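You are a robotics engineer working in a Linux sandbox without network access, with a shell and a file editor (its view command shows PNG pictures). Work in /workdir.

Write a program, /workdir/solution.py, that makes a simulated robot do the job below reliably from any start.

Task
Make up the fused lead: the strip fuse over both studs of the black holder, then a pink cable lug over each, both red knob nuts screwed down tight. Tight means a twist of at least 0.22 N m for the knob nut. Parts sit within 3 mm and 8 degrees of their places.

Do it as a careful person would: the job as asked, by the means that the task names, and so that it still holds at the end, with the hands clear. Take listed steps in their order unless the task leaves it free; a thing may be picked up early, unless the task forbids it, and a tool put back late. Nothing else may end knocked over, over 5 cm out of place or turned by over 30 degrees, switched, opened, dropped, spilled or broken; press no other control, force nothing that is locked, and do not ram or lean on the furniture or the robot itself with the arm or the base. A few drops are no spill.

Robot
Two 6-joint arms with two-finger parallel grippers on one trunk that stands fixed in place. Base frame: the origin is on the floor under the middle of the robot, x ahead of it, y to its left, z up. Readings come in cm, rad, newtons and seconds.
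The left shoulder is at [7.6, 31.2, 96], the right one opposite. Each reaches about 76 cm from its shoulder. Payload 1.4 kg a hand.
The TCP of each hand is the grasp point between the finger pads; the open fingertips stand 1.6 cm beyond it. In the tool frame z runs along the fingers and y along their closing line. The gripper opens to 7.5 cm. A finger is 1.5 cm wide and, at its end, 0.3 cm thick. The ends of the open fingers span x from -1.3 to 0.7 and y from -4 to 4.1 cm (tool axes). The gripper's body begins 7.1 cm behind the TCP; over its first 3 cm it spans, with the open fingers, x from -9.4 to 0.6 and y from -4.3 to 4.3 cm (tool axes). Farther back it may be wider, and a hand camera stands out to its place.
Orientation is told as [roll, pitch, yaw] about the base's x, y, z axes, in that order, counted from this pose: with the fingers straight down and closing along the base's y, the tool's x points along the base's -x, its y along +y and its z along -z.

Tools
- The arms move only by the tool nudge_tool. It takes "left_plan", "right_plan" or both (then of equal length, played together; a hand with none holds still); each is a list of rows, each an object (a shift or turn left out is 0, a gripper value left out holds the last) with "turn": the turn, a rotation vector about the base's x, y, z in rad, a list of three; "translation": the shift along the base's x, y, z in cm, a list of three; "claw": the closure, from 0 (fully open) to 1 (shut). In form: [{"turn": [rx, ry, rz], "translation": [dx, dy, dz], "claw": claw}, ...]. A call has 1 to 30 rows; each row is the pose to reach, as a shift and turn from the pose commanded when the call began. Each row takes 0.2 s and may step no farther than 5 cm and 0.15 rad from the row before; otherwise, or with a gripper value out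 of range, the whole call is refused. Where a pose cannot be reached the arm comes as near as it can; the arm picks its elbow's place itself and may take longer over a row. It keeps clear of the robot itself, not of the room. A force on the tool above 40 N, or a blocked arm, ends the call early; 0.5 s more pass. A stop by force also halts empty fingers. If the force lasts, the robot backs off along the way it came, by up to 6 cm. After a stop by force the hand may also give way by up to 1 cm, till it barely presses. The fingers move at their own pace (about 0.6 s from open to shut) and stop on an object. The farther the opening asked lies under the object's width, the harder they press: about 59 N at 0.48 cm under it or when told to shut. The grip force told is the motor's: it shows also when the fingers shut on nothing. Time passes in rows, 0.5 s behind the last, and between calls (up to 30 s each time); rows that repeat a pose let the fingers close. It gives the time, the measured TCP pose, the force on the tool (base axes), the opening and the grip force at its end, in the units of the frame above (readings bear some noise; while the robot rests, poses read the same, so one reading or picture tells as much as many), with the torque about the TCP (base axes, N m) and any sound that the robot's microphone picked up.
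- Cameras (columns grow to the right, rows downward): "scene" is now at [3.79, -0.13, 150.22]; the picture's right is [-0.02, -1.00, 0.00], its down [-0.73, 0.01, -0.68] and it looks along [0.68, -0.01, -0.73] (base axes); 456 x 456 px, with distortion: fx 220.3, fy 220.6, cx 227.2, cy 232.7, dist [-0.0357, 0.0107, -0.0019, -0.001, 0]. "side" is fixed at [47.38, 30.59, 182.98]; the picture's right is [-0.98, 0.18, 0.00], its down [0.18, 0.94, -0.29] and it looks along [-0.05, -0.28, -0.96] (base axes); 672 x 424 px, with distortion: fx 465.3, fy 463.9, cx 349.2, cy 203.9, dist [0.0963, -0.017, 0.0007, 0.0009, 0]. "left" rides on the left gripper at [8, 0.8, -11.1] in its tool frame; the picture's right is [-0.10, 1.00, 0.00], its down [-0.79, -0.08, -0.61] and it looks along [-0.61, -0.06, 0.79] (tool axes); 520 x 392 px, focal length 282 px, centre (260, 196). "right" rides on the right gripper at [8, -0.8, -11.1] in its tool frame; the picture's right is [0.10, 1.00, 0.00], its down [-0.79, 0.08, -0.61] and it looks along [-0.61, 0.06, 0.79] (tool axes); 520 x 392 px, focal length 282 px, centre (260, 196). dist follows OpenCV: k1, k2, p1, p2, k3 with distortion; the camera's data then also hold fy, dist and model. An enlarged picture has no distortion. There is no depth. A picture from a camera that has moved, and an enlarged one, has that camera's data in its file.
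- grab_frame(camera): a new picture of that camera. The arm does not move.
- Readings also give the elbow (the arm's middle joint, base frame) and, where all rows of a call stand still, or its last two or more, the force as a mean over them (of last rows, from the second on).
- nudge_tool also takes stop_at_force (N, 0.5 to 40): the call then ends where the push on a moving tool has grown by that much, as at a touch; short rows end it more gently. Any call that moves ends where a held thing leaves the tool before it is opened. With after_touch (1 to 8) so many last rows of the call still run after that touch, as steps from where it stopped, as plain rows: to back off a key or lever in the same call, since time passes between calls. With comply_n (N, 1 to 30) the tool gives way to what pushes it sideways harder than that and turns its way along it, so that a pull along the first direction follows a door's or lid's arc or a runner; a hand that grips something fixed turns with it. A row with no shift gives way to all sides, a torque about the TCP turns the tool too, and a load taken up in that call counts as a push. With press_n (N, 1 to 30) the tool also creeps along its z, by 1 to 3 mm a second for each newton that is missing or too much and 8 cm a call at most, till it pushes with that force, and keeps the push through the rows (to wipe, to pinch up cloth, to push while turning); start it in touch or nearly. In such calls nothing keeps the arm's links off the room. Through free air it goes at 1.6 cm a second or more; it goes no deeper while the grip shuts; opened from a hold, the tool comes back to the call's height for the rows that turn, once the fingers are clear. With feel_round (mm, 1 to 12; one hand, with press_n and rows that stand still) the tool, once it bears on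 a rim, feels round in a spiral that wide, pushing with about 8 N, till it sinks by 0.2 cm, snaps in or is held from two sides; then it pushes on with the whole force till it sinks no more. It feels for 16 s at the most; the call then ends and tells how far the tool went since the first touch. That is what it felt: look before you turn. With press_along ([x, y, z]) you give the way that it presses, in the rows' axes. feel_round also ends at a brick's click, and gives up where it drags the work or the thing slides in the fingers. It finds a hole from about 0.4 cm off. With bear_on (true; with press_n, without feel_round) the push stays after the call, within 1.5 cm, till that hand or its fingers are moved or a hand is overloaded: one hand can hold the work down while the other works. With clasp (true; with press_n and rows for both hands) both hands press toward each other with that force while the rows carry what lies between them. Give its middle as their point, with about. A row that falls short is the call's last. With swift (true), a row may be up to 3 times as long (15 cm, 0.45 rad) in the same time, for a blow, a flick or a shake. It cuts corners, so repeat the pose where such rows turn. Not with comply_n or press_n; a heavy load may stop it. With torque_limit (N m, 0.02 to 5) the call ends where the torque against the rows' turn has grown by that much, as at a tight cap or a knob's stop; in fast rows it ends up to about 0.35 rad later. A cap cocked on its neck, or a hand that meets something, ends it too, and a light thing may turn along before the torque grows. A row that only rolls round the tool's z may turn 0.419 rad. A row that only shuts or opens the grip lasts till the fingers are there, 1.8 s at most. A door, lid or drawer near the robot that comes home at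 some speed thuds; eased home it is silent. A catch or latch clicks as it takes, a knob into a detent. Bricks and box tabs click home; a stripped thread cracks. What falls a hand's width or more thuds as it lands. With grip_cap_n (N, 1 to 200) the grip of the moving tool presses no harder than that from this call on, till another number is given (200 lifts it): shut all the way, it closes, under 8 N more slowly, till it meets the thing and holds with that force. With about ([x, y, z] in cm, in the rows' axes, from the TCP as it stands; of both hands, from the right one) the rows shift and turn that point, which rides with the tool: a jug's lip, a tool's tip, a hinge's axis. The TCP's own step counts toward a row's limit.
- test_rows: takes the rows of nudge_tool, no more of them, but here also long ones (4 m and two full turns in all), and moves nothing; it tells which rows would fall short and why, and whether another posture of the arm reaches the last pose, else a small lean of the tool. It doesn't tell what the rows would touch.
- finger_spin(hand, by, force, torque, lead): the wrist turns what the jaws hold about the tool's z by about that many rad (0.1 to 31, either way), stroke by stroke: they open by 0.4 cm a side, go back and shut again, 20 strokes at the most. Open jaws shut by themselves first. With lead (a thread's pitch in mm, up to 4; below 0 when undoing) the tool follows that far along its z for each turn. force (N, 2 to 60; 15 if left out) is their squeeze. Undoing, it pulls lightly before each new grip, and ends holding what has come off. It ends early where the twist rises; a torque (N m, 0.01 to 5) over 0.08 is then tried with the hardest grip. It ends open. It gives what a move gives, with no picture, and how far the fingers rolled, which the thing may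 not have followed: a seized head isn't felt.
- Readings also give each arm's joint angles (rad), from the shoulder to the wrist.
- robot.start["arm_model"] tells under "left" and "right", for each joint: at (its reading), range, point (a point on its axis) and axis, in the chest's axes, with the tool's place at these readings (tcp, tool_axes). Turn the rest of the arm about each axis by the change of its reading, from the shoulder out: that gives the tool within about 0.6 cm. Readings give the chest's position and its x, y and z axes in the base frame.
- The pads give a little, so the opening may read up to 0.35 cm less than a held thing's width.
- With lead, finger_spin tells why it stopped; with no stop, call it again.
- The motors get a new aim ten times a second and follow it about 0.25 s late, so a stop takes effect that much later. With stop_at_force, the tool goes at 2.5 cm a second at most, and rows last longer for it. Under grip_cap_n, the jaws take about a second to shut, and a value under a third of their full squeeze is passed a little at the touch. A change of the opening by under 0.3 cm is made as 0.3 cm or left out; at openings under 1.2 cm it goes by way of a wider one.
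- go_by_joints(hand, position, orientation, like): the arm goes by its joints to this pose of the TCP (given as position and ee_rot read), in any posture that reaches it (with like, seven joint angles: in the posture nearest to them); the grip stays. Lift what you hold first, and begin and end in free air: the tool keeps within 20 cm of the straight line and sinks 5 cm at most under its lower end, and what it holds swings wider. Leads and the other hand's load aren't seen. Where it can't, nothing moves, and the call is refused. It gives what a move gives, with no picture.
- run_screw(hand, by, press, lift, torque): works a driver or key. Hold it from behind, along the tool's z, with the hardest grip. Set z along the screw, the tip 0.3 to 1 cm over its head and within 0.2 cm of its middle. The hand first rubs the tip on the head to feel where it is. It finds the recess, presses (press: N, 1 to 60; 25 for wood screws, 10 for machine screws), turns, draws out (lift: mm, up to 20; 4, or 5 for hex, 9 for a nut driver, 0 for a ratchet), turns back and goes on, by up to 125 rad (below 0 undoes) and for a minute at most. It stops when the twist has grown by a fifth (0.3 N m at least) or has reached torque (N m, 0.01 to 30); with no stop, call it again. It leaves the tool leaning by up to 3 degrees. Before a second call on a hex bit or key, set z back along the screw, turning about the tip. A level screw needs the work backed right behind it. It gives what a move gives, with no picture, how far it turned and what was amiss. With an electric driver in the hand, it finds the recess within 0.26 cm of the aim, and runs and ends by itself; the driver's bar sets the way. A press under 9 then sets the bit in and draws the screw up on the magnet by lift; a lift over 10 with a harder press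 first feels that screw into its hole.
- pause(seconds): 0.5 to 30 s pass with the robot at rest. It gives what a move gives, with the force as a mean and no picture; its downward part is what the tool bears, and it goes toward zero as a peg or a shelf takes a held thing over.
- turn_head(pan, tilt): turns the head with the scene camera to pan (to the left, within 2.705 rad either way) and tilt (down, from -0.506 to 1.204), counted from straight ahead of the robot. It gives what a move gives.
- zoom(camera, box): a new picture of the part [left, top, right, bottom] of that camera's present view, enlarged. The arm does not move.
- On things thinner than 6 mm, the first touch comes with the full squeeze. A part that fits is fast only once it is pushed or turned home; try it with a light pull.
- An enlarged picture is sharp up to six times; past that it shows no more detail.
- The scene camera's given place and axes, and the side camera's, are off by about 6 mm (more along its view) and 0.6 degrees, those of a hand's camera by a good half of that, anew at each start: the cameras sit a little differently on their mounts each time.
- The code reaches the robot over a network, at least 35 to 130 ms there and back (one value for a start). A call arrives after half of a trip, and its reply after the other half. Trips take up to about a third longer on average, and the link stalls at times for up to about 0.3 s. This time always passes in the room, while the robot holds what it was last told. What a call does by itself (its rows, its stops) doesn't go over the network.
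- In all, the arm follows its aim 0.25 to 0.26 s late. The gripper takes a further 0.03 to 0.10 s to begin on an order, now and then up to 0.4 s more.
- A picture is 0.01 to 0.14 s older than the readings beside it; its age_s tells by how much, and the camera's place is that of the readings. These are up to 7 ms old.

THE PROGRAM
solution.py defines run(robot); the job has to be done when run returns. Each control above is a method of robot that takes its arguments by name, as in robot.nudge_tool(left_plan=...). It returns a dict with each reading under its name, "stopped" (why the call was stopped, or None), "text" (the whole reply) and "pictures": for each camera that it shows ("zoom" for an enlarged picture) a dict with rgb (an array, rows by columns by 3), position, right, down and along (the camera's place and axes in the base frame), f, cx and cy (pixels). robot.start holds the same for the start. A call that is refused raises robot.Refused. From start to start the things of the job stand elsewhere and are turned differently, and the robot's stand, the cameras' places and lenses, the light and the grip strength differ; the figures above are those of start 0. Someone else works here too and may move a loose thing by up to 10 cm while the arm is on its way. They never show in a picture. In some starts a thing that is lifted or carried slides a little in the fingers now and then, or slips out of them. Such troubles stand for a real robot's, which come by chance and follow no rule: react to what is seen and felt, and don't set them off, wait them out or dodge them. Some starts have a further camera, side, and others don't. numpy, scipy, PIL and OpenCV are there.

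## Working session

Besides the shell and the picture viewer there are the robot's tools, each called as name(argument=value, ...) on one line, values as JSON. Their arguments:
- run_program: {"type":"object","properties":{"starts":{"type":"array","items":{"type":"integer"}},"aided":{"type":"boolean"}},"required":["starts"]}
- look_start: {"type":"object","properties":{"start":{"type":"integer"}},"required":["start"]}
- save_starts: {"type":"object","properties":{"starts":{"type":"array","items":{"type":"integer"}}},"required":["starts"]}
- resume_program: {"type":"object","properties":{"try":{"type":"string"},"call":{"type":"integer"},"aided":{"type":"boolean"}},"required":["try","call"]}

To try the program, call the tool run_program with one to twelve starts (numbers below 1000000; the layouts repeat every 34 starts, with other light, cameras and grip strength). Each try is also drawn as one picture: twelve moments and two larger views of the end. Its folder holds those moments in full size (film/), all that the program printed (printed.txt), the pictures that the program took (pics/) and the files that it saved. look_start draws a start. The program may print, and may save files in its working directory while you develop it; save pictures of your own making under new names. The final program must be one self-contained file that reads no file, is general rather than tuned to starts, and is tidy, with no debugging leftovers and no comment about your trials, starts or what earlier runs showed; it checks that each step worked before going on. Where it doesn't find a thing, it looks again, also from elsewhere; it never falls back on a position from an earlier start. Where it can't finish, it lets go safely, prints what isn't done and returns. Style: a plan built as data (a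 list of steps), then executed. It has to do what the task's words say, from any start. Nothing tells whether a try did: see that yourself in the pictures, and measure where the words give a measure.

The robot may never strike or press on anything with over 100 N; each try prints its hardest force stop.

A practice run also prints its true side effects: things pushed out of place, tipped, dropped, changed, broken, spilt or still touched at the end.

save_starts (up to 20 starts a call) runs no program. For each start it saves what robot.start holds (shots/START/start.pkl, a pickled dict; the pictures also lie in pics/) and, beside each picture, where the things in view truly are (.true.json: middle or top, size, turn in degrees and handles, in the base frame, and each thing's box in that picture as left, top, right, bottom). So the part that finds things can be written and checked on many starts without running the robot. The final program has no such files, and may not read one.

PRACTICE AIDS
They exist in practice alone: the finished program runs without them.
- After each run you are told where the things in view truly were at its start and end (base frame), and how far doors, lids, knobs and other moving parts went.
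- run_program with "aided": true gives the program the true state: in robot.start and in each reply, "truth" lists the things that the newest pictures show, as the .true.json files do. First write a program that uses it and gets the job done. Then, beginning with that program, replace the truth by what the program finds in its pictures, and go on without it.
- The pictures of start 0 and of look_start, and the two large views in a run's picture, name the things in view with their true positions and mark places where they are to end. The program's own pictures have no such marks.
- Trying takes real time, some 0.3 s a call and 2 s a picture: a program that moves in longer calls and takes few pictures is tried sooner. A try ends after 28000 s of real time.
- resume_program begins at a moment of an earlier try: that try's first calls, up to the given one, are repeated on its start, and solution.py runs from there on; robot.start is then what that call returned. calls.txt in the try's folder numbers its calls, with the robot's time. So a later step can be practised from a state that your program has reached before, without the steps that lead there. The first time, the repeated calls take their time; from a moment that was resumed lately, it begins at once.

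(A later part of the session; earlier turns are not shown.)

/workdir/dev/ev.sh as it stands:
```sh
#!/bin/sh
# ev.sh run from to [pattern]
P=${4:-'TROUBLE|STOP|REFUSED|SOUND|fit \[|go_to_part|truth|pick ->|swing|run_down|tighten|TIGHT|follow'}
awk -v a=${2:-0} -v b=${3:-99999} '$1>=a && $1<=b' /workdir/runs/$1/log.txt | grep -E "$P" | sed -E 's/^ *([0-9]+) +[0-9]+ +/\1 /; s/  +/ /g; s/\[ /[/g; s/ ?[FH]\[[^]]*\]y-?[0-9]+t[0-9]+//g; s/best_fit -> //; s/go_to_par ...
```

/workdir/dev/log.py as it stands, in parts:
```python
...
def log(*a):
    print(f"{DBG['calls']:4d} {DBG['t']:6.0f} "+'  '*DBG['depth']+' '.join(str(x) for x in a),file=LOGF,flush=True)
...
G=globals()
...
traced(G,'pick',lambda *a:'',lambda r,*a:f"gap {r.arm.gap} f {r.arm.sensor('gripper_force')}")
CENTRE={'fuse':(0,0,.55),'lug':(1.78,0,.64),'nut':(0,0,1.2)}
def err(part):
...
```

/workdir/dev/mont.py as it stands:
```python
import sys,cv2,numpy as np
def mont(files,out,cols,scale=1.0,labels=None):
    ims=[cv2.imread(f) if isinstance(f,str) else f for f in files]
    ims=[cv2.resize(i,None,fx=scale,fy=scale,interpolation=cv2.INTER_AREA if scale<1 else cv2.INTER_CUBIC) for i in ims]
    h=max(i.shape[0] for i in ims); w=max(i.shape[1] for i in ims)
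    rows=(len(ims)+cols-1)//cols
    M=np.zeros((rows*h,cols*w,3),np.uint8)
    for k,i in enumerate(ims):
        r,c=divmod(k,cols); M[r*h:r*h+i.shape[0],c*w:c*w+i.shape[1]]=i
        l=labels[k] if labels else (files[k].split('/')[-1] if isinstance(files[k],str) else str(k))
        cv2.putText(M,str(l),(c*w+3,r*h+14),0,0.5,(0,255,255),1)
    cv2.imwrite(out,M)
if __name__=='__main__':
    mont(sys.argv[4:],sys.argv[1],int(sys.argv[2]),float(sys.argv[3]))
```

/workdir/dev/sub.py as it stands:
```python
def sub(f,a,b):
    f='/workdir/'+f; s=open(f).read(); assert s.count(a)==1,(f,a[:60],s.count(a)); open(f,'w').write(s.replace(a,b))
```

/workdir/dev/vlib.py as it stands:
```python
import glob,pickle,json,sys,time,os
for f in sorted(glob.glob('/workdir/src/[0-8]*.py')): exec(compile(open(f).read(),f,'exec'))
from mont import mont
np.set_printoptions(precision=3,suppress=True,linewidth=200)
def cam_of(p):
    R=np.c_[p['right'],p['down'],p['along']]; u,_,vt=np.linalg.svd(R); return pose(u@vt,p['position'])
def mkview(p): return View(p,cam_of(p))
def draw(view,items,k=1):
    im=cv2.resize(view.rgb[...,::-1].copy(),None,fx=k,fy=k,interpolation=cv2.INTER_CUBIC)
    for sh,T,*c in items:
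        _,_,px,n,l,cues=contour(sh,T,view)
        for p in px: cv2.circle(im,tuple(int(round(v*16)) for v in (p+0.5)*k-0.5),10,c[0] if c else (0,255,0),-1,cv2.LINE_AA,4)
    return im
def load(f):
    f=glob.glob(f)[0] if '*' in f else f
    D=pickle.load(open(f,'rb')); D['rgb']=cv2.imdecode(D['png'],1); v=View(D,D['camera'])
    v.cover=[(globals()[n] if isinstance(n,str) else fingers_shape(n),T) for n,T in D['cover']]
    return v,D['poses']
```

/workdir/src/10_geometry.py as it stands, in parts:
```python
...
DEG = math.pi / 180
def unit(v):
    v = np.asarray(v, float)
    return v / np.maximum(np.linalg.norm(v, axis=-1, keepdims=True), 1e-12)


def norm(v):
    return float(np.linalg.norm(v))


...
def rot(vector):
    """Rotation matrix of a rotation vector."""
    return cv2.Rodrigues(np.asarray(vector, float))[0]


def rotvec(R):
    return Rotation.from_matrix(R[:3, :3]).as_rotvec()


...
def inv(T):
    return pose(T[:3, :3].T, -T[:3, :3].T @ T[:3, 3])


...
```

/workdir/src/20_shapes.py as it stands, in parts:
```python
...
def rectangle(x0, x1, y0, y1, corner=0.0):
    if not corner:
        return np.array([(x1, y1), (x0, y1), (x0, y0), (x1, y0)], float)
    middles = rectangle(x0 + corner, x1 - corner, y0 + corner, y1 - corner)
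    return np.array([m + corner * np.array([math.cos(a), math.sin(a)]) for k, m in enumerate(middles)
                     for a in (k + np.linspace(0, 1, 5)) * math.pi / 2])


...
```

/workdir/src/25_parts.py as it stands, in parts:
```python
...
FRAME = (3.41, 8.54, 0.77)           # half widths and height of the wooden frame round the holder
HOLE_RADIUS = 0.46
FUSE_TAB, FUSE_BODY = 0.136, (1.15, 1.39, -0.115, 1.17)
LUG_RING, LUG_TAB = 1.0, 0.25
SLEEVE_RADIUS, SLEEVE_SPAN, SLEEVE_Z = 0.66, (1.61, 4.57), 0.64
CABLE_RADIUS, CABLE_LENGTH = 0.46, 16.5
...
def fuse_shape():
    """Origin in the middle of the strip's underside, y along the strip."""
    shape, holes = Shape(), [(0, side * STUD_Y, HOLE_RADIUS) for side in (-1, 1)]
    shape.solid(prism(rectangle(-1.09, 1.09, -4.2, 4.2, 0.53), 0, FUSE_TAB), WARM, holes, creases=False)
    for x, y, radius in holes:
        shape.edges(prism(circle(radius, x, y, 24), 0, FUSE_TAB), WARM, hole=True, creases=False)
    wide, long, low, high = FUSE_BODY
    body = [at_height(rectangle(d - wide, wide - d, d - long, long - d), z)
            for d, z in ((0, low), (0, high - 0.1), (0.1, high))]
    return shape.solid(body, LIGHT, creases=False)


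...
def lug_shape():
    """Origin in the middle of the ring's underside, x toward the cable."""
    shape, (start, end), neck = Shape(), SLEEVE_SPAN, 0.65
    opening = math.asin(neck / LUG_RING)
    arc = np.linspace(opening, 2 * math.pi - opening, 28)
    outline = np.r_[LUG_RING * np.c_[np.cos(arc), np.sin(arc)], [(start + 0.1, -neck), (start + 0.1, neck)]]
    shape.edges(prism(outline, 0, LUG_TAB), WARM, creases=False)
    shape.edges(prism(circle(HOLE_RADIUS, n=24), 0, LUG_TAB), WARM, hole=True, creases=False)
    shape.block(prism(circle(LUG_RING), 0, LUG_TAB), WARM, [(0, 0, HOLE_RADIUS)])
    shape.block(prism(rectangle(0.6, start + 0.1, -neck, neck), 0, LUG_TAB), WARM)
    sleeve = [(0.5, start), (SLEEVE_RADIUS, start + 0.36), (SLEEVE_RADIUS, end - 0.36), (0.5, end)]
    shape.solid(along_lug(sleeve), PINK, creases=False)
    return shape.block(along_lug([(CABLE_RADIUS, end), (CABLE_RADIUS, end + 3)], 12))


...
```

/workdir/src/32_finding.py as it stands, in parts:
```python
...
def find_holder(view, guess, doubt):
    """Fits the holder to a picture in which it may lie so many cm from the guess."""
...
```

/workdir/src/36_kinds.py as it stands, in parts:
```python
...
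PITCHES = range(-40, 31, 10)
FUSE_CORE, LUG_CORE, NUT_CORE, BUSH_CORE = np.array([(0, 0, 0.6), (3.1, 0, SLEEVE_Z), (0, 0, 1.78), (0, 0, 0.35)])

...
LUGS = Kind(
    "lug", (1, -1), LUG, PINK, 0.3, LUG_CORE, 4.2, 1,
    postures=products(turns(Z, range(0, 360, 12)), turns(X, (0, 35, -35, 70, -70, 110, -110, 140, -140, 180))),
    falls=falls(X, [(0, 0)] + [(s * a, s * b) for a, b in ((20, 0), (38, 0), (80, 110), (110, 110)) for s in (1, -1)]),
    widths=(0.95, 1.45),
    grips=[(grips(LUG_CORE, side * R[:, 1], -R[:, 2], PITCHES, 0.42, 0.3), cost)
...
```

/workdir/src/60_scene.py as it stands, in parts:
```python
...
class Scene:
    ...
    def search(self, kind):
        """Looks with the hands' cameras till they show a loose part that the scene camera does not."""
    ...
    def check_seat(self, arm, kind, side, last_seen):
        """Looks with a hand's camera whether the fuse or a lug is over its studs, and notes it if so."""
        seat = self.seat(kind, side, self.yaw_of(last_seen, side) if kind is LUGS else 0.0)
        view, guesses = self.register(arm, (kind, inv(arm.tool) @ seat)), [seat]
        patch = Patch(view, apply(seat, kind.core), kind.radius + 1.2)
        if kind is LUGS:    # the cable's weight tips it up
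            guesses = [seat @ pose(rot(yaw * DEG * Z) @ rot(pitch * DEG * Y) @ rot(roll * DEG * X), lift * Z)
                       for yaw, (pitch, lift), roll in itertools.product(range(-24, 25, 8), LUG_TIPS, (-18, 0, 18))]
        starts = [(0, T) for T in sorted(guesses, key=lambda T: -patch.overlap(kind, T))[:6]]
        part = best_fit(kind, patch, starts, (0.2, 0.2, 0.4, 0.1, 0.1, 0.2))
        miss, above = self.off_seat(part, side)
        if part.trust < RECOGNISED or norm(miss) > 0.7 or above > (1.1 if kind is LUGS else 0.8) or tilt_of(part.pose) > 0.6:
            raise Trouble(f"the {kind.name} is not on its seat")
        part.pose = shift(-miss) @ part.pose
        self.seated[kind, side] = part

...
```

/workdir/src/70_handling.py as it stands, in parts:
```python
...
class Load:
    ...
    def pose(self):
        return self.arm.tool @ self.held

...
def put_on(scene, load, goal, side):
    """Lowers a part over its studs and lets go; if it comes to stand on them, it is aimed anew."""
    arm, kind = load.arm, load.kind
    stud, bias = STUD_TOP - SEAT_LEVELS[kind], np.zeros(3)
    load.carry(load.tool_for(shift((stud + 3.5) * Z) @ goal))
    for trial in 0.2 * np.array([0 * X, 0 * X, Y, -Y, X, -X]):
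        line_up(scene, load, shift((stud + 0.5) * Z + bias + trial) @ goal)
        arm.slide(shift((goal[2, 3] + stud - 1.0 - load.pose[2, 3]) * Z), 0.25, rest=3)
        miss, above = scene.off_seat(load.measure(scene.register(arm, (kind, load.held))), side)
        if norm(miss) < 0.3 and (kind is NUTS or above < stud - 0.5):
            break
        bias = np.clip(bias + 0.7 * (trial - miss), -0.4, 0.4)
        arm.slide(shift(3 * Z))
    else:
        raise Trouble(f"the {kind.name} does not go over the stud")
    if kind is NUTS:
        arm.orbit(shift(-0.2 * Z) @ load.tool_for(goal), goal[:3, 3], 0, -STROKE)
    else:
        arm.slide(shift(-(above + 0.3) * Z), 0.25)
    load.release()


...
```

```bash
cd /workdir && W=130 dev/ev.sh 031_start157 183 266 'settle|holder|lug \[|off_seat'; echo; W=130 dev/ev.sh 031_start157 516 570 'settle|holder|lug \[|off_seat|measure'
```

```text
183 settle -> right miss [-0.0 0.0 -0.0] 0.4
186 d059 lug [37.0 -0.8 82.1] y89 t3 tr0.8 ERR[1.2 0.1 0.5] true y89 t3
191 settle -> right miss [0.0 -0.0 0.0] 0.1
192 find_holder -> d060 m0.5 shown42 d[0.7 -0.4 1.0] [-1.8 -0.4 -0.6]
192 d061 lug [50.9 -8.7 84.1] y61 t2 tr0.8 ERR[0.1 0.2 -0.3] true y61 t2
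198 settle -> right miss [-0.1 -0.0 -0.1] 0.2
199 find_holder -> d062 m0.6 shown38 d[-0.0 0. 0.1] [0.0 -0.3 0.1]
199 d063 lug [51.6 -9.0 83.4] y60 t0 tr0.8 ERR[0.1 0.2 -0.3 ] true y60 t1
205 settle -> right miss [0.0 0.0 -0.2] 0.1
206 find_holder -> d064 m0.6 shown39 d[0. -0.0 0.0] [0.1 0.3 -0.1]
206 d065 lug [51.6 -8.8 83.4] y61 t1 tr0.8 ERR[0.0 0.2 -0.2] true y60 t1
210 settle -> right miss [0.0 -0. 0.0] 0.1
211 find_holder -> d066 m0.6 shown37 d[-0.1 0.1 0.0] [-0.0 -0.3 0.2]
211 d067 lug [51.8 -9.1 83.7] y60 t1 tr0.8 ERR[0.0 0.1 -0.3] true y60 t2
217 settle -> right miss [-0.0 0.1 0.3 ] 0.2
218 find_holder -> d068 m0.6 shown39 d[0.0 -0.0 -0.0] [0.0 0.2 -0.1]
218 d069 lug [51.5 -8.8 84.0] y61 t0 tr0.8 ERR[0.1 0.2 -0.3] true y60 t1
224 settle -> right miss [-0.0 -0.0 0.2] 0.4
225 find_holder -> d070 m0.6 shown37 d[0.0 -0.0 -0.0] [-0.1 0. -0.0]
225 d071 lug [51.5 -9. 84.1] y60 t0 tr0.8 ERR[0.1 0.2 -0.3] true y60 t0
227 find_holder -> d072 m0.6 shown37 d[0.1 0. -0.2 ] [0.4 0.6 -0.1]
227 d073 lug [51.4 -8.9 82.9] y61 t1 tr0.8 ERR[0.0 0.3 -0.3] true y60 t1
227 off_seat -> [-0.2 -0. 1.1]
234 settle -> right miss [-0.2 -0.0 -0.3] 1.0
235 find_holder -> d074 m0.5 shown41 d[-0.4 0.1 0.5] [-0.7 -0.8 0.6]
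235 d075 lug [52.0 -9.2 84.1] y60 t2 tr0.8 ERR[0.1 0.2 -0.3] true y59 t2
241 settle -> right miss [-0. -0.1 -0.0] 0.3
242 find_holder -> d076 m0.6 shown36 d[0.3 -0.1 -0.3] [0.2 0.3 -0.5]
242 d077 lug [51.3 -8.9 84.0] y61 t1 tr0.8 ERR[0.1 0.2 -0.3] true y60 t1
248 settle -> right miss [0.0 0.1 -0.1] 0.4
249 find_holder -> d078 m0.6 shown37 d[-0.1 0.0 0.1] [-0.0 -0.2 0.1]
249 d079 lug [52.0 -8.8 83.5] y61 t1 tr0.8 ERR[0.0 0.2 -0.3] true y60 t1
255 settle -> right miss [-0.1 0.0 0.1] 0.2
256 find_holder -> d080 m0.6 shown40 d[0.1 -0.1 -0.1] [0.0 0.1 -0.4]
256 d081 lug [51.5 -8.7 84.0] y61 t0 tr0.8 ERR[0.1 0.3 -0.3] true y60 t1
262 settle -> right miss [-0.1 0.0 0.1 ] 0.5
263 find_holder -> d082 m0.6 shown38 d[-0.1 0.1 0.1 ] [-0.1 -0.4 0.2]
263 d083 lug [51.8 -9.0 83.7] y60 t1 tr0.8 ERR[0.0 0.2 -0.2] true y59 t0
265 find_holder -> d084 m0.6 shown36 d[0.1 -0.0 -0.1 ] [-0.2 0.4 -0.2]
265 d085 lug [51.8 -9.1 82.9] y60 t1 tr0.8 ERR[0.1 0.2 -0.2] true y59 t1
265 off_seat -> [0.1 -0.1 1.2 ]

517 d167 lug [44.0 -14.0 81.4] y120 t5 tr0.8 ERR[-0.2 0.6 0.1] true y118 t4
517 measure -> gap 1.1 slip [-0.0 -0. -0.0] [-0.0 0.6 0.1 ]
525 settle -> right miss [-0.0 0.0 0.0] 0.2
526 find_holder -> d168 m0.5 shown38 d[-0.9 -0.2 0.5] [0.0 2.6 0.5]
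526 d169 lug [52.3 -14.8 84.4] y-40 t3 tr0.8 ERR[0.2 -0.0 -0.3] true y-40 t2
526 measure -> gap 1.1 slip [-0.0 0.0 -0.0] [-0.1 0.2 0.3]
532 settle -> right miss [-0.1 0.0 -0.1] 0.4
533 find_holder -> d170 m0.5 shown40 d[-0.0 -0.0 0.0] [0.3 -0.1 0.4 ]
533 d171 lug [51.5 -14.9 83.6] y-40 t1 tr0.7 ERR[0.1 -0.0 -0.2] true y-40 t1
533 measure -> gap 1.1 slip [-0.0 0.0 -0.0] [-0.2 0.7 0.0]
535 settle -> right miss [0.0 -0.0 -0.0] 0.3
536 find_holder -> d172 m0.6 shown40 d[0.0 -0.0 -0.0] [-0.1 -0.0 -0.1]
536 d173 lug [51.7 -15.0 83.7] y-39 t1 tr0.7 ERR[0.2 -0.0 -0.1] true y-39 t1
536 measure -> gap 1.1 slip [-0.0 0.0 -0.0] [-1.0 0.8 0.0]
538 find_holder -> d174 m0.5 shown42 d[-0.0 0.0 -0.0] [-0.1 0.0 0.0]
538 d175 lug [51.8 -15.1 82.8] y-39 t2 tr0.7 ERR[0.2 -0.0 -0.2] true y-40 t1
538 measure -> gap 1.1 slip [-0.0 -0. -0.0] [-2.2 1.9 -0.3]
538 off_seat -> [0.1 -0.0 1.0]
541 settle -> right miss [0.0 -0.0 0.0] 0.2
542 find_holder -> d176 m0.6 shown36 d[0.0 0.0 -0.0] [-0.1 -0.0 -0.2 ]
542 d177 lug [51.6 -15.1 84.9] y-39 t1 tr0.8 ERR[0.2 -0.0 -0.2] true y-39 t2
542 measure -> gap 1.1 slip [-0.0 0.0 -0.0] [-1.0 0.7 0. ]
544 settle -> right miss [-0.0 0.0 -0.0] 0.3
545 find_holder -> d178 m0.6 shown43 d[0.0 -0.0 0.0] [0.2 -0.0 0.0]
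545 d179 lug [51.5 -14.9 83.7] y-40 t0 tr0.7 ERR[0.2 0. -0.1] true y-40 t1
545 measure -> gap 1.1 slip [-0.0 0. -0.0] [-1.0 1.1 -0.2]
551 settle -> right miss [0.0 -0.0 -0.3] 0.2
552 find_holder -> d180 m0.6 shown41 d[-0.0 -0. -0.0] [-0.0 -0.0 0.0]
552 d181 lug [51.7 -15.0 83.4] y-39 t1 tr0.7 ERR[0.2 0.0 -0.1] true y-40 t1
552 measure -> gap 1.1 slip [-0.0 0. -0.0] [-1.7 1. -0.3]
554 find_holder -> d182 m0.6 shown41 d[-0.0 0.0 0. ] [0. 0.0 -0.0]
554 d183 lug [51.9 -15.1 82.8] y-40 t2 tr0.7 ERR[0.3 -0.0 -0.2] true y-40 t2
554 measure -> gap 1.1 slip [0.0 0. -0.1 ] [-2.7 3. -0.4]
554 off_seat -> [0.2 -0.0 1.0]
561 settle -> right miss [0.0 0.0 0.1] 0.3
562 find_holder -> d184 m0.5 shown39 d[-0. -0.0 0.0] [0.2 -0.0 0.1 ]
562 d185 lug [51.4 -14.6 85.0] y-39 t3 tr0.8 ERR[0.2 -0.0 -0.2] true y-39 t3
562 measure -> gap 1.1 slip [-0.0 0.0 -0.0] [-0.9 0.8 0.0]
566 settle -> right miss [0.0 0.0 0.1] 0.3
567 find_holder -> d186 m0.6 shown44 d[0.0 -0.0 -0.0] [-0.2 -0.0 -0.1]
567 d187 lug [51.4 -14.8 83.9 ] y-39 t1 tr0.7 ERR[0.2 0.0 -0.2] true y-40 t1
567 measure -> gap 1.1 slip [-0.0 0.0 -0.0] [-1.4 0.9 -0.0]
569 find_holder -> d188 m0.5 shown45 d[-0.0 0.0 -0.0] [0.1 0.0 0.1]
569 d189 lug [51.5 -14.7 83.1 ] y-40 t0 tr0.7 ERR[0.1 0.0 -0.1] true y-40 t2
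569 measure -> gap 1.1 slip [-0.0 -0. -0.0] [-1.6 1.0 -0.3]
569 off_seat -> [-0.2 0.3 1.3]
```

```bash
cd /workdir/dev && cat > y7.py <<'E'
from vlib import *
import re,collections
rows=collections.defaultdict(list)
for d in sorted(glob.glob('/workdir/runs/'+sys.argv[1]+'_start*')):
    L=open(d+'/log.txt').read().splitlines(); cur=[]
    for i,l in enumerate(L):
        if 'put_on' in l or 'check_seat' in l or 'CKPT' in l:
            if cur: rows[cur[0][0]].append((d[-12:],np.median([c[1] for c in cur],0)))
            cur=[]
        m=re.search(r'best_fit -> (d\d+) (\w+) .*ERR\[([^\]]*)\]',l)
        if m and 'find_holder' in L[i-1] and 'measure' in L[i+1]:
            f=f'{d}/{m[1]}_{m[2]}.pkl'
            if not os.path.exists(f): continue
            D=pickle.load(open(f,'rb')); T=D['poses'][0]; C=D['camera']; e=np.array(m[3].split(),float)
            s=unit(T[:3,3]-C[:3,3]); side=unit(np.cross(Z,s)); up=np.cross(s,side)
            cur.append((m[2],np.r_[e@s,e@side,e@up,T[:3,:3].T@e,math.degrees(math.acos(-s[2])),norm(T[:3,3]-C[:3,3])]))
for k,v in rows.items():
    A=np.array([r[1] for r in v]); print(k,len(A),'along side up | part xyz | angle dist'); print(' mean',A.mean(0).round(2)); print(' std ',A.std(0).round(2))
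    if k=='lug':
        for r in sorted(v,key=lambda r:r[1][6]): print('   ',r[0],r[1].round(2))
E
python3 y7.py '0[23][19]'; ls ../runs/031_start157 | wc -l;  ls ../runs/029_start103 | wc -l
```

```text
fuse 17 along side up | part xyz | angle dist
 mean [-0.13 -0.01  0.02  0.01 -0.02  0.13 29.8  15.25]
 std  [ 0.05  0.03  0.02  0.03  0.05  0.05 10.15  0.37]
lug 59 along side up | part xyz | angle dist
 mean [ 0.31  0.01  0.    0.17  0.   -0.25 31.28 13.42]
 std  [ 0.08  0.07  0.05  0.09  0.07  0.06 12.22  0.74]
    031_start164 [ 0.22 -0.07 -0.04  0.05 -0.06 -0.22  3.72 14.2 ]
    031_start156 [ 0.2   0.03  0.    0.03 -0.02 -0.2   4.62 15.58]
    031_start162 [ 0.17  0.02 -0.07 -0.   -0.04 -0.17  8.11 15.69]
    031_start156 [ 0.25 -0.06 -0.02 -0.06  0.05 -0.24  9.85 16.28]
    029_start102 [ 0.2  -0.07  0.02  0.1  -0.03 -0.19 13.74 13.57]
    029_start103 [ 0.27  0.01  0.14  0.18 -0.04 -0.22 14.31 13.7 ]
    031_start139 [ 0.09 -0.07 -0.05  0.02 -0.07 -0.1  16.42 14.04]
    029_start103 [ 0.33  0.11 -0.02  0.12  0.09 -0.32 20.89 13.09]
    031_start168 [ 0.21  0.05  0.1   0.16  0.09 -0.16 21.   13.23]
    029_start107 [ 0.27  0.03  0.08  0.18  0.08 -0.21 21.71 13.81]
    29_start1087 [ 0.34  0.04  0.04  0.16  0.07 -0.3  22.49 13.66]
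    29_start1064 [ 0.27 -0.08 -0.08  0.05 -0.08 -0.28 22.5  13.28]
    29_start1068 [ 0.19 -0.06  0.03  0.09 -0.07 -0.19 22.66 13.36]
    031_start139 [ 0.21  0.05 -0.02  0.1   0.02 -0.17 23.26 14.01]
    29_start1087 [ 0.26  0.06 -0.01  0.1   0.04 -0.23 23.43 14.09]
    031_start155 [ 0.23  0.06  0.01  0.14  0.04 -0.19 23.57 13.22]
    29_start1068 [ 0.23  0.05 -0.02  0.07  0.06 -0.22 23.8  13.49]
    031_start137 [ 0.37  0.12 -0.02  0.08  0.13 -0.36 23.86 13.83]
    031_start161 [ 0.29 -0.02 -0.03  0.11 -0.   -0.27 24.92 13.52]
    031_start146 [ 0.15  0.   -0.03  0.04  0.01 -0.14 26.02 13.15]
    29_start1066 [ 0.17 -0.05 -0.05  0.05 -0.04 -0.17 26.57 13.51]
    29_start1070 [ 0.41  0.09 -0.06  0.14 -0.01 -0.38 27.19 13.76]
    031_start161 [ 0.39  0.01  0.09  0.2  -0.11 -0.3  27.89 13.63]
    029_start104 [ 0.37 -0.04  0.05  0.21  0.09 -0.3  28.65 13.84]
    031_start164 [ 0.32  0.07 -0.01  0.15  0.08 -0.28 30.45 12.42]
    29_start1060 [ 0.37  0.06  0.01  0.2   0.07 -0.31 30.99 13.76]
    031_start155 [ 0.24  0.05 -0.05  0.1   0.02 -0.23 31.14 13.33]
    29_start1064 [ 0.31 -0.18 -0.07  0.05 -0.2  -0.28 31.55 13.19]
    031_start157 [ 0.36  0.1   0.    0.22  0.04 -0.31 31.56 13.16]
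    031_start165 [ 0.35  0.03  0.05  0.23  0.05 -0.27 31.73 13.48]
    29_start1076 [ 0.29  0.04 -0.03  0.14  0.02 -0.28 32.04 13.64]
    29_start1060 [ 0.35  0.1  -0.01  0.2   0.08 -0.28 32.08 13.7 ]
    29_start1083 [ 0.28 -0.02  0.03  0.16 -0.   -0.23 32.16 13.44]
    29_start1070 [ 0.29 -0.07  0.02  0.18 -0.05 -0.23 32.58 13.07]
    29_start1083 [ 0.26 -0.03  0.11  0.23  0.01 -0.17 32.65 13.32]
    29_start1066 [ 0.36 -0.02  0.04  0.2  -0.01 -0.31 32.67 13.26]
    29_start1083 [ 0.23 -0.03  0.04  0.17 -0.01 -0.17 32.74 13.39]
    29_start1083 [ 0.27 -0.03  0.07  0.22 -0.   -0.19 33.04 13.39]
    031_start137 [ 0.32  0.03 -0.    0.16  0.01 -0.26 33.39 12.94]
    029_start107 [ 0.3  -0.05 -0.01  0.17 -0.04 -0.26 33.53 13.29]
    031_start162 [ 0.35  0.02  0.03  0.22 -0.08 -0.27 34.27 13.76]
    031_start168 [ 0.28  0.03 -0.01  0.16 -0.01 -0.23 35.58 12.9 ]
    031_start146 [ 0.38 -0.08 -0.05  0.18 -0.11 -0.36 35.87 13.18]
    29_start1083 [ 0.3  -0.1   0.08  0.24 -0.07 -0.21 36.23 13.17]
    29_start1083 [ 0.35 -0.02  0.06  0.27  0.01 -0.23 36.5  12.76]
    031_start157 [ 0.32  0.11  0.    0.2   0.13 -0.23 41.59 12.44]
    031_start143 [ 0.36 -0.01 -0.06  0.2   0.01 -0.31 42.12 13.67]
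    029_start103 [ 0.42  0.   -0.01  0.27  0.01 -0.3  43.17 12.59]
    029_start103 [ 0.36 -0.07  0.03  0.29 -0.05 -0.22 43.24 12.68]
    031_start143 [ 0.4  -0.1  -0.    0.27 -0.09 -0.31 43.82 13.66]
    031_start165 [ 0.37 -0.01 -0.01  0.22 -0.06 -0.27 43.96 13.35]
    29_start1076 [ 0.45 -0.03 -0.04  0.29  0.05 -0.36 45.11 13.52]
    29_start1083 [ 0.32 -0.1   0.01  0.27 -0.07 -0.2  46.08 12.87]
    029_start102 [ 0.46  0.02  0.05  0.35 -0.09 -0.28 46.41 12.12]
    029_start104 [ 0.53  0.14  0.01  0.42  0.05 -0.34 49.25 13.03]
    031_start157 [ 0.41  0.07  0.02  0.32  0.13 -0.21 52.3  12.42]
    029_start104 [ 0.44  0.04 -0.04  0.35  0.07 -0.3  55.25 12.66]
    029_start104 [ 0.35  0.06 -0.02  0.27  0.08 -0.22 55.36 12.69]
    031_start157 [ 0.3   0.11 -0.01  0.25  0.12 -0.18 63.85 11.9 ]
nut 37 along side up | part xyz | angle dist
 mean [ 0.08 -0.02 -0.06  0.02  0.01 -0.11 42.7  16.03]
 std  [0.12 0.07 0.09 0.08 0.11 0.09 9.94 0.57]
720
802
```

```bash
cd /workdir && python3 - <<'E'
import sys; sys.path.insert(0,'dev')
from sub import sub
sub('src/25_parts.py','HOLE_RADIUS = 0.46','HOLE_RADIUS = 0.455')
sub('src/25_parts.py','0.136, (1.15, 1.39, -0.115, 1.17)','0.136, (1.16, 1.4, -0.115, 1.18)')
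sub('src/25_parts.py','LUG_RING, LUG_TAB = 1.0, 0.25','LUG_RING, LUG_TAB = 0.977, 0.244')
sub('src/25_parts.py','0.66, (1.61, 4.57), 0.64','0.645, (1.573, 4.465), 0.625')
sub('src/25_parts.py','rectangle(-1.09, 1.09, -4.2, 4.2, 0.53)','rectangle(-1.1, 1.1, -4.24, 4.24, 0.53)')
sub('src/25_parts.py','SLEEVE_SPAN, 0.65','SLEEVE_SPAN, 0.635')
sub('src/25_parts.py','[(0.5, start), (SLEEVE_RADIUS, start + 0.36), (SLEEVE_RADIUS, end - 0.36), (0.5, end)]','[(0.49, start), (SLEEVE_RADIUS, start + 0.35), (SLEEVE_RADIUS, end - 0.35), (0.49, end)]')
sub('src/36_kinds.py','(3.1, 0, SLEEVE_Z)','(3.02, 0, SLEEVE_Z)')
sub('dev/log.py',"(1.78,0,.64)","(1.744,0,.625)")
sub('src/70_handling.py','goal[2, 3] + stud - 1.0 - load.pose[2, 3]','goal[2, 3] + max(stud - 1.25, -0.7) - load.pose[2, 3]')
sub('src/70_handling.py','above < stud - 0.5','above < stud - 0.4')
sub('src/60_scene.py','(1.1 if kind is LUGS else 0.8)','(1.2 if kind is LUGS else 0.7)')
E
cd dev; cat > y8.py <<'E'
from vlib import *
import re
ms=[]
for d in sorted(glob.glob('/workdir/runs/031_start*')):
    L=open(d+'/log.txt').read().splitlines()
    for l in L:
        m=re.search(r'find_holder -> (d\d+) m([\d.]+) shown(\d+) d\[([^\]]*)\] \[([^\]]*)\]',l)
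        if m:
            ms.append(float(m[2]))
            if float(m[2])<0.47 and os.path.exists(f'{d}/{m[1]}_holder.pkl'):
                v,(T,)=load(f'{d}/{m[1]}_holder.pkl'); G=pose(rot(-np.array(m[5].split(),float)*DEG)@T[:3,:3],T[:3,3]-np.array(m[4].split(),float))
                f=find_holder(v,G,1.2); print(d[-8:],l[:5],m[1],m[2],m[3],m[4],m[5],'| redo',round(f.match,2),(f.pose[:3,3]-G[:3,3]).round(2),np.degrees(rotvec(f.pose@inv(G))).round(1))
print(np.percentile(ms,[0,1,5,25,50,75]))
E
python3 y8.py
```

```text
start137   97  d032 0.36 60  0.5   0.2  -0.75 3.84 1.08 0.01 | redo 0.64 [ 0.43  0.02 -0.02] [-0.3 -0.5 -0.3]
start137  157  d054 0.35 101 -1.9   0.28  0.35 -7.39  3.89  1.59 | redo 0.36 [-1.9   0.28  0.35] [-7.4  3.8  1.6]
start137  529  d164 0.43 47  0.5   0.24 -1.41  4.98 -1.25  0.86 | redo 0.43 [ 0.5   0.23 -1.42] [ 5.  -1.2  0.9]
start139  179  d061 0.44 86 -0.07 -0.24  0.96 -0.16  1.5   0.42 | redo 0.44 [-0.07 -0.24  0.96] [-0.2  1.5  0.4]
start139  193  d065 0.46 69 0.3  0.02 0.11 -0.04 -0.14  0.05 | redo 0.46 [0.3  0.02 0.11] [-0.  -0.1  0.1]
start139  384  d133 0.46 60 -0.06 -0.   -0.26  0.2  -0.41  0.09 | redo 0.47 [-0.06 -0.01 -0.25] [ 0.2 -0.4  0.1]
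start139  389  d137 0.45 56  0.01 -0.02  0.03 -0.22  0.47 -0.08 | redo 0.45 [ 0.01 -0.02  0.02] [-0.2  0.4 -0.1]
start139  511  d151 0.41 56  0.08  0.17 -0.44 -0.35  0.05 -0.45 | redo 0.41 [ 0.07  0.17 -0.43] [-0.4  0.1 -0.5]
start139  526  d152 0.43 77  0.07 -0.15  0.5   0.41 -0.65  0.29 | redo 0.43 [ 0.06 -0.15  0.5 ] [ 0.5 -0.5  0.4]
start139  545  d156 0.41 60  0.13  0.26 -0.59 -0.31  0.28 -0.15 | redo 0.41 [ 0.13  0.26 -0.59] [-0.3  0.3 -0.1]
start155   66  d020 0.45 80 -0.06 -0.07  0.18  0.01  0.34 -0.07 | redo 0.45 [-0.06 -0.07  0.18] [ 0.   0.3 -0.1]
start155  135  d046 0.46 82 -0.93  0.45  0.2  -0.54  0.42  0.69 | redo 0.46 [-0.93  0.46  0.21] [-0.7  0.1  0.7]
start157  845  d284 0.46 74  0.03 -0.02 -0.01 -0.35  0.42 -0.2  | redo 0.46 [ 0.03 -0.02 -0.01] [-0.4  0.4 -0.2]
start157  850  d286 0.44 72 -0.03  0.    0.01 0.07 0.11 0.16 | redo 0.44 [-0.03  0.    0.01] [0.  0.2 0.1]
start157  852  d288 0.46 76  0.01  0.02 -0.01 -0.24  0.18 -0.06 | redo 0.44 [ 0.01  0.02 -0.01] [-0.2  0.2 -0. ]
start157 1042  d322 0.41 48 -0.77 -0.79 -0.43 0.4  2.28 0.03 | redo 0.4 [-0.77 -0.79 -0.43] [0.4 2.3 0. ]
start164   92  d028 0.46 82 -0.05 -0.1   0.14  0.35  0.43 -0.07 | redo 0.46 [-0.05 -0.09  0.14] [ 0.3  0.5 -0.1]
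start164  352  d133 0.46 70 -0.01  0.02  0.04 0.09 0.34 0.12 | redo 0.45 [-0.    0.02  0.06] [-0.4 -0.4  0.3]
start164  472  d156 0.45 65  0.11 -0.   -0.21 -0.28  1.62  0.44 | redo 0.44 [ 0.1  -0.   -0.22] [-0.2  1.7  0.4]
[0.35  0.429 0.477 0.538 0.59  0.63 ]
```

```bash
cd /workdir && ls && wc -l src/* && cat mk.sh && cat src/60_scene.py
```

```text
dev
mk.sh
pics
runs
shots
solution.py
src
start0
   15 src/00_head.py
   82 src/10_geometry.py
  106 src/20_shapes.py
   97 src/25_parts.py
  150 src/30_vision.py
  174 src/32_finding.py
   73 src/34_ground.py
   82 src/36_kinds.py
  322 src/40_arm.py
  167 src/50_planning.py
  251 src/60_scene.py
  141 src/70_handling.py
  159 src/75_screwing.py
  226 src/80_job.py
 2045 total
#!/bin/sh
# usage: mk.sh [dev files...]  -> solution.py
cd /workdir; cat src/[0-8]*.py "$@" > solution.py
# ---------------------------------------------------------------- what is where

TRUSTED = 0.68      # of a part that is found without a hint
RECOGNISED = 0.5    # of a part that is found where it was expected
LUG_LEVEL = PAD_TOP + FUSE_TAB
SEAT_LEVELS = {FUSES: PAD_TOP, LUGS: LUG_LEVEL, NUTS: STUD_TOP - 0.3}
LUG_TIPS = ((8, 0.1), (8, 0.6), (18, 0.3), (18, 0.8), (20, 1.4), (28, 2.0))    # degrees, and the ring's lift
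TIGHT_LEVEL = 2.8    # of the underside of a nut that is down


class Scene:
    """The holder, the parts that sit on it, and the loose ones."""

    def __init__(self, robot):
        self.link = Link(robot)
        self.head = Head(self.link)
        self.arms = [Arm(self.link, hand) for hand in ("left", "right")]
        self.holder = self.ground = None
        self.seated = {}    # (kind, side) -> Part
        self.loose = []

    def seat(self, kind, side, yaw=0.0):
        outward = side * math.pi / 2 if kind is LUGS else 0.0
        return self.holder @ pose(rot((outward + yaw) * Z), (0, side * STUD_Y, SEAT_LEVELS[kind]))

    def yaw_of(self, lug, side):
        """How far a lug is turned from pointing along the holder."""
        return wrap(heading(lug[:3, 0]) - heading(self.seat(LUGS, side)[:3, 0]))

    def stud(self, side):
        return apply(self.holder, side * STUD_Y * Y)

    def free_sides(self, kind):
        return [side for side in kind.sides if (kind, side) not in self.seated]

    def seated_parts(self, kind):
        return [part for part in self.seated.values() if part.kind is kind]

    def at_stud(self, part, side):
        """Whether a part shows about where it would on its stud; one picture tells little of its height."""
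        level = PALLET_TOP + SEAT_LEVELS[part.kind] + part.kind.core[2]
        out = (along_sight(part.eye, part.core, level) - self.stud(side)) * (1, 1, 0)
        if part.kind is LUGS:
            return abs(norm(out) - LUG_CORE[0]) < 0.9 and abs(unit(out) @ part.pose[:3, 0]) > 0.9
        return norm(out) < 1.3

    def off_seat(self, part, side):
        """The way from the stud to the part's hole, for the worse of two, and how high the part is over its seat."""
        seat = self.seat(part.kind, side)
        holes = apply(part.pose, [STUD_Y * Y, -STUD_Y * Y] if part.kind is FUSES else [np.zeros(3)])
        studs = apply(self.holder, [STUD_Y * Y, -STUD_Y * Y] if part.kind is FUSES else [side * STUD_Y * Y])
        misses = [min(((hole - stud) * (1, 1, 0) for stud in studs), key=norm) for hole in holes]
        return max(misses, key=norm), float(holes[:, 2].max() - seat[2, 3])

    def obstacles(self, loose=(), without=None):
        fixed = self.ground.with_parts([part for part in self.seated.values() if part is not without])
        farthest = max([apply(inv(self.holder), part.core)[0] for part in self.loose], default=0.0)
        for start, top in ((max(BENCH_TOOLS, farthest + 3), 3.6), (max(BENCH_TOOLS + 9, farthest + 7), 12.0)):
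            fixed.add(apply(self.holder, at_height(rectangle(start, 60, -70, 70), top)))
        return Obstacles(fixed, loose)

    def park(self):
        for arm in self.arms:
            arm.park()

    def overview(self):
        self.park()
        return [self.head.look((38, y, PALLET_TOP), 29) for y in (25, -27)]

    def locate_holder(self):
        for tilt in (1.05, 0.8, 1.2):
            self.head.aim(tilt)
            for guess in holder_guesses(self.overview()):
                fit = fit_shape(HOLDER, guess, [self.head.look(guess[:3, 3], 11)], 0.6, (1, 1, 0.01, 0.001, 0.001, 0.1))
                if fit.match > 0.33:
                    self.holder = pose(rot(heading(fit.pose[:3, 0]) * Z), (*fit.pose[:2, 3], PALLET_TOP))
                    self.ground = fixture(self.holder)
                    return
        raise Trouble("the holder is not to be seen")

    def calibrate(self, arm):
        """Finds how the hand's camera sits by its picture of the fingers, then the hand's pose by the holder."""
        tries = []
        for place in ((-11, 12 * arm.side, 10), (-12, 22 * arm.side, 10), (-13, 0, 10)):
            arm.travel(vantage(arm, apply(self.holder, place), 0.0, 46), gap=5, rest=4)
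            view = arm.look(apply(arm.tool, Z), 3.5)
            view.cover = []
            fit = fit_shape(fingers_shape(arm.gap), arm.tool, [view], 0.6, (0.3, 0.3, 0.3, 0.005, 0.005, 0.005))
            tries.append((fit.match, inv(fit.pose) @ view.camera))
            if fit.match > 0.45:
                break
        arm.mount = max(tries, key=lambda found: found[0])[1]
        for pitch, place in ((-0.15, (-3, 2 * arm.side, 11)), (0, (-2, 0, 14))):
            arm.travel(vantage(arm, apply(self.holder, place), pitch, 46), gap=FULL_GAP, rest=4)
            fit = find_holder(arm.look(), self.holder, 3.6)
            if fit.match > 0.3:
                return arm.correct(self.holder @ inv(fit.pose) @ arm.tool)
        raise Trouble(f"the {arm.hand} camera does not show the holder")

    def register(self, arm, carried=None, doubt=0.3):
        """Corrects the hand's pose by a picture of the holder, and returns that picture."""
        view = arm.look(apply(self.holder, (0, 0, 2)), 8)
        fingers = fingers_shape(arm.gap)
        view.cover = [(fingers, arm.tool)] + [(part.kind.shape, part.pose) for part in self.seated.values()]
        view.cover += [(carried[0].shape, arm.tool @ carried[1])] if carried else []
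        fit = find_holder(view, self.holder, doubt)
        if fit.match < 0.25 or fit.shown < 15:
            raise Trouble(f"the {arm.hand} camera does not show the holder")
        correction = self.holder @ inv(fit.pose)
        arm.correct(correction @ arm.tool)
        view.camera = correction @ view.camera
        view.cover = [(fingers, arm.tool)]
        return view

    def close_up(self, kind, look, point, guesses=(), doubt=2.0):
        """The part of this kind that is nearest to a point, by an enlarged picture."""
        view = look(point, kind.radius + doubt)
        expected, parts = view.project(point), []
        for pixel in sorted(spots(kind, view, view.scale(point)), key=lambda spot: norm(spot - expected))[:2] + [expected]:
            parts.append(identify(kind, view, pixel, self.ground, guesses))
            if parts[-1].trust > TRUSTED:
                break
        return max(parts, key=lambda part: part.trust)

    def collect(self, kind, views, look, scale, known=()):
        """The parts of a kind that these pictures show besides the known ones, each checked in a close-up."""
        if len(known) >= len(kind.sides):
            return []
        guesses = [self.seated[kind, side].pose if (kind, side) in self.seated else self.seat(kind, side)
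                   for side in kind.sides]
        rough = [identify(kind, view, pixel, self.ground, guesses, 2)
                 for view in views for pixel in spots(kind, view, scale)
                 if within(view.on_level(pixel, PALLET_TOP + 1), self.holder, WORK_AREA)]
        parts = list(known)
        for guess in sorted(rough, key=lambda part: -part.trust):
            if guess.trust > RECOGNISED and len(parts) < len(kind.sides) and is_new(guess, parts):
                part = self.close_up(kind, look, guess.core, guesses)
                if part.trust > TRUSTED and is_new(part, parts, 2.5 if known else 1.2):
                    parts.append(part)
        return parts[len(known):]

    def search(self, kind):
        """Looks with the hands' cameras till they show a loose part that the scene camera does not."""
        known = [part for part in self.loose if part.kind is kind] + self.seated_parts(kind)
        for (x, y), arm in itertools.product(((25, 2), (25, 24), (38, 10), (36, 38)), self.arms):
            place = np.array([x, y * arm.side, 97.0])
            way = rot(heading(place - BASES[arm.hand]) * Z) @ rot(0.3 * Y) @ DOWN
            arm.travel(pose(way, place), gap=FULL_GAP, rest=3)
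            view = arm.look()
            found = self.collect(kind, [view], arm.look, view.f / 30, known)
            found = self.loose_nuts(found) if kind is NUTS else found
            arm.park()
            if found:
                self.loose += found
                return

    def survey(self):
        """Finds the loose parts afresh; raises Trouble if one of them has come off its seat."""
        views, before = self.overview(), set(self.seated)
        for side in LUGS.sides:
            if (LUGS, side) in self.seated:
                self.look_at_stud(side)
        self.loose = [] if self.seated_parts(LUGS) else self.loose_fuse_or_lugs(FUSES, views)
        self.loose += self.loose_fuse_or_lugs(LUGS, views)
        self.loose += self.loose_nuts(self.collect(NUTS, views, self.head.look, 7, self.seated_parts(NUTS)))
        dark = from_above(views, DARK, PALLET_TOP + CABLE_RADIUS)
        for part in self.loose + self.seated_parts(LUGS):
            if part.kind is LUGS:
                part.cable = trace_cable(part.pose, dark, self.ground)
        if before - set(self.seated):
            raise Trouble("a part has left its seat")

    def loose_fuse_or_lugs(self, kind, views):
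        """The loose parts of a kind; if there are too many, the seated one that shows least has left its seat."""
        sides = [side for side in kind.sides if (kind, side) in self.seated]
        parts = self.collect(kind, views, self.head.look, 7)
        loose = [part for part in parts if not any(self.at_stud(part, side) for side in sides)]
        sides.sort(key=lambda side: any(self.at_stud(part, side) for part in parts) + self.seated[kind, side].trust)
        for side in sides[:max(0, len(loose) + len(sides) - len(kind.sides))]:
            del self.seated[kind, side]
        return loose

    def loose_nuts(self, nuts):
        """A nut over a lug may be on the thread, where it would take the holder along if it were picked."""
        sides = [side for side in LUGS.sides if {(LUGS, side), (NUTS, side)} & set(self.seated)]
        return [nut for nut in nuts if not any(self.at_stud(nut, side) for side in sides)]

    def look_at_stud(self, side):
        """Notes by the scene camera whether a nut is on a stud, and how the lug under it is turned."""
        middle = self.stud(side) + 3.5 * Z
        view = self.head.look(middle, 7)
        starts = [(0, shift(-drop * Z) @ self.seat(NUTS, side, yaw * DEG)) for drop in (0, 0.4, 0.8) for yaw in (0, 30)]
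        nut = best_fit(NUTS, Patch(view, middle, 3), starts, (0.01, 0.1, 0.4, 0.01, 0.01, 0.2), 0.15)
        if nut.trust < RECOGNISED:
            self.seated.pop((NUTS, side), None)
            return
        self.seated[NUTS, side] = nut
        view.cover += [(NUT, part.pose) for part in self.seated_parts(NUTS)]
        patch, play = Patch(view, middle, 5.5), max(0.0, self.nut_height(side))
        poses = [shift((0.12 + 0.6 * play) * Z) @ self.seat(LUGS, side, yaw) @ turn(0.2 * play * Y)
                 for yaw in np.arange(-150, 151, 4) * DEG]
        start = max(poses, key=lambda T: patch.overlap(LUGS, T))
        lug = best_fit(LUGS, patch, [(0, start)], (0.02, 0.02, 0.02, 0.01, 0.01, 0.2), 0.15)
        lug.cable = apply(lug.pose, STRAIGHT_CABLE)
        self.seated[LUGS, side] = lug

    def nut_height(self, side):
        return float(self.seated[NUTS, side].pose[2, 3] - PALLET_TOP - TIGHT_LEVEL)

    def swing(self, side):
        """Looks how far the lug under a nut is turned from pointing along the holder."""
        self.park()
        self.look_at_stud(side)
        if (NUTS, side) not in self.seated:
            raise Trouble("the nut is not on its stud")
        return self.yaw_of(self.seated[LUGS, side].pose, side)

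    def check_seat(self, arm, kind, side, last_seen):
        """Looks with a hand's camera whether the fuse or a lug is over its studs, and notes it if so."""
        seat = self.seat(kind, side, self.yaw_of(last_seen, side) if kind is LUGS else 0.0)
        view, guesses = self.register(arm, (kind, inv(arm.tool) @ seat)), [seat]
        patch = Patch(view, apply(seat, kind.core), kind.radius + 1.2)
        if kind is LUGS:    # the cable's weight tips it up
            guesses = [seat @ pose(rot(yaw * DEG * Z) @ rot(pitch * DEG * Y) @ rot(roll * DEG * X), lift * Z)
                       for yaw, (pitch, lift), roll in itertools.product(range(-24, 25, 8), LUG_TIPS, (-18, 0, 18))]
        starts = [(0, T) for T in sorted(guesses, key=lambda T: -patch.overlap(kind, T))[:6]]
        part = best_fit(kind, patch, starts, (0.2, 0.2, 0.4, 0.1, 0.1, 0.2))
        miss, above = self.off_seat(part, side)
        if part.trust < RECOGNISED or norm(miss) > 0.7 or above > (1.2 if kind is LUGS else 0.7) or tilt_of(part.pose) > 0.6:
            raise Trouble(f"the {kind.name} is not on its seat")
        part.pose = shift(-miss) @ part.pose
        self.seated[kind, side] = part

    def inspect(self, part, side):
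        """Brings the nearer hand's camera over a part that may be on its seat."""
        arm = min(self.arms, key=lambda arm: norm(self.stud(side) - BASES[arm.hand]))
        arm.travel(vantage(arm, self.stud(side) + 8.5 * Z, -0.1, 48), gap=5.5, rest=3)
        self.register(arm, doubt=1.2)
        self.check_seat(arm, part.kind, side, part.pose)


def vantage(arm, point, pitch, reach):
    """A tool pose from which the hand's camera looks out over a point; it stays within a reach of the arm's base."""
    out = (point - BASES[arm.hand]) * (1, 1, 0)
    return pose(rot(heading(out) * Z) @ rot(pitch * Y) @ DOWN, point - unit(out) * max(0.0, norm(out) - reach))


def is_new(part, parts, distance=1.2):
    return all(norm((part.core - other.core)[:2]) > distance for other in parts)
```

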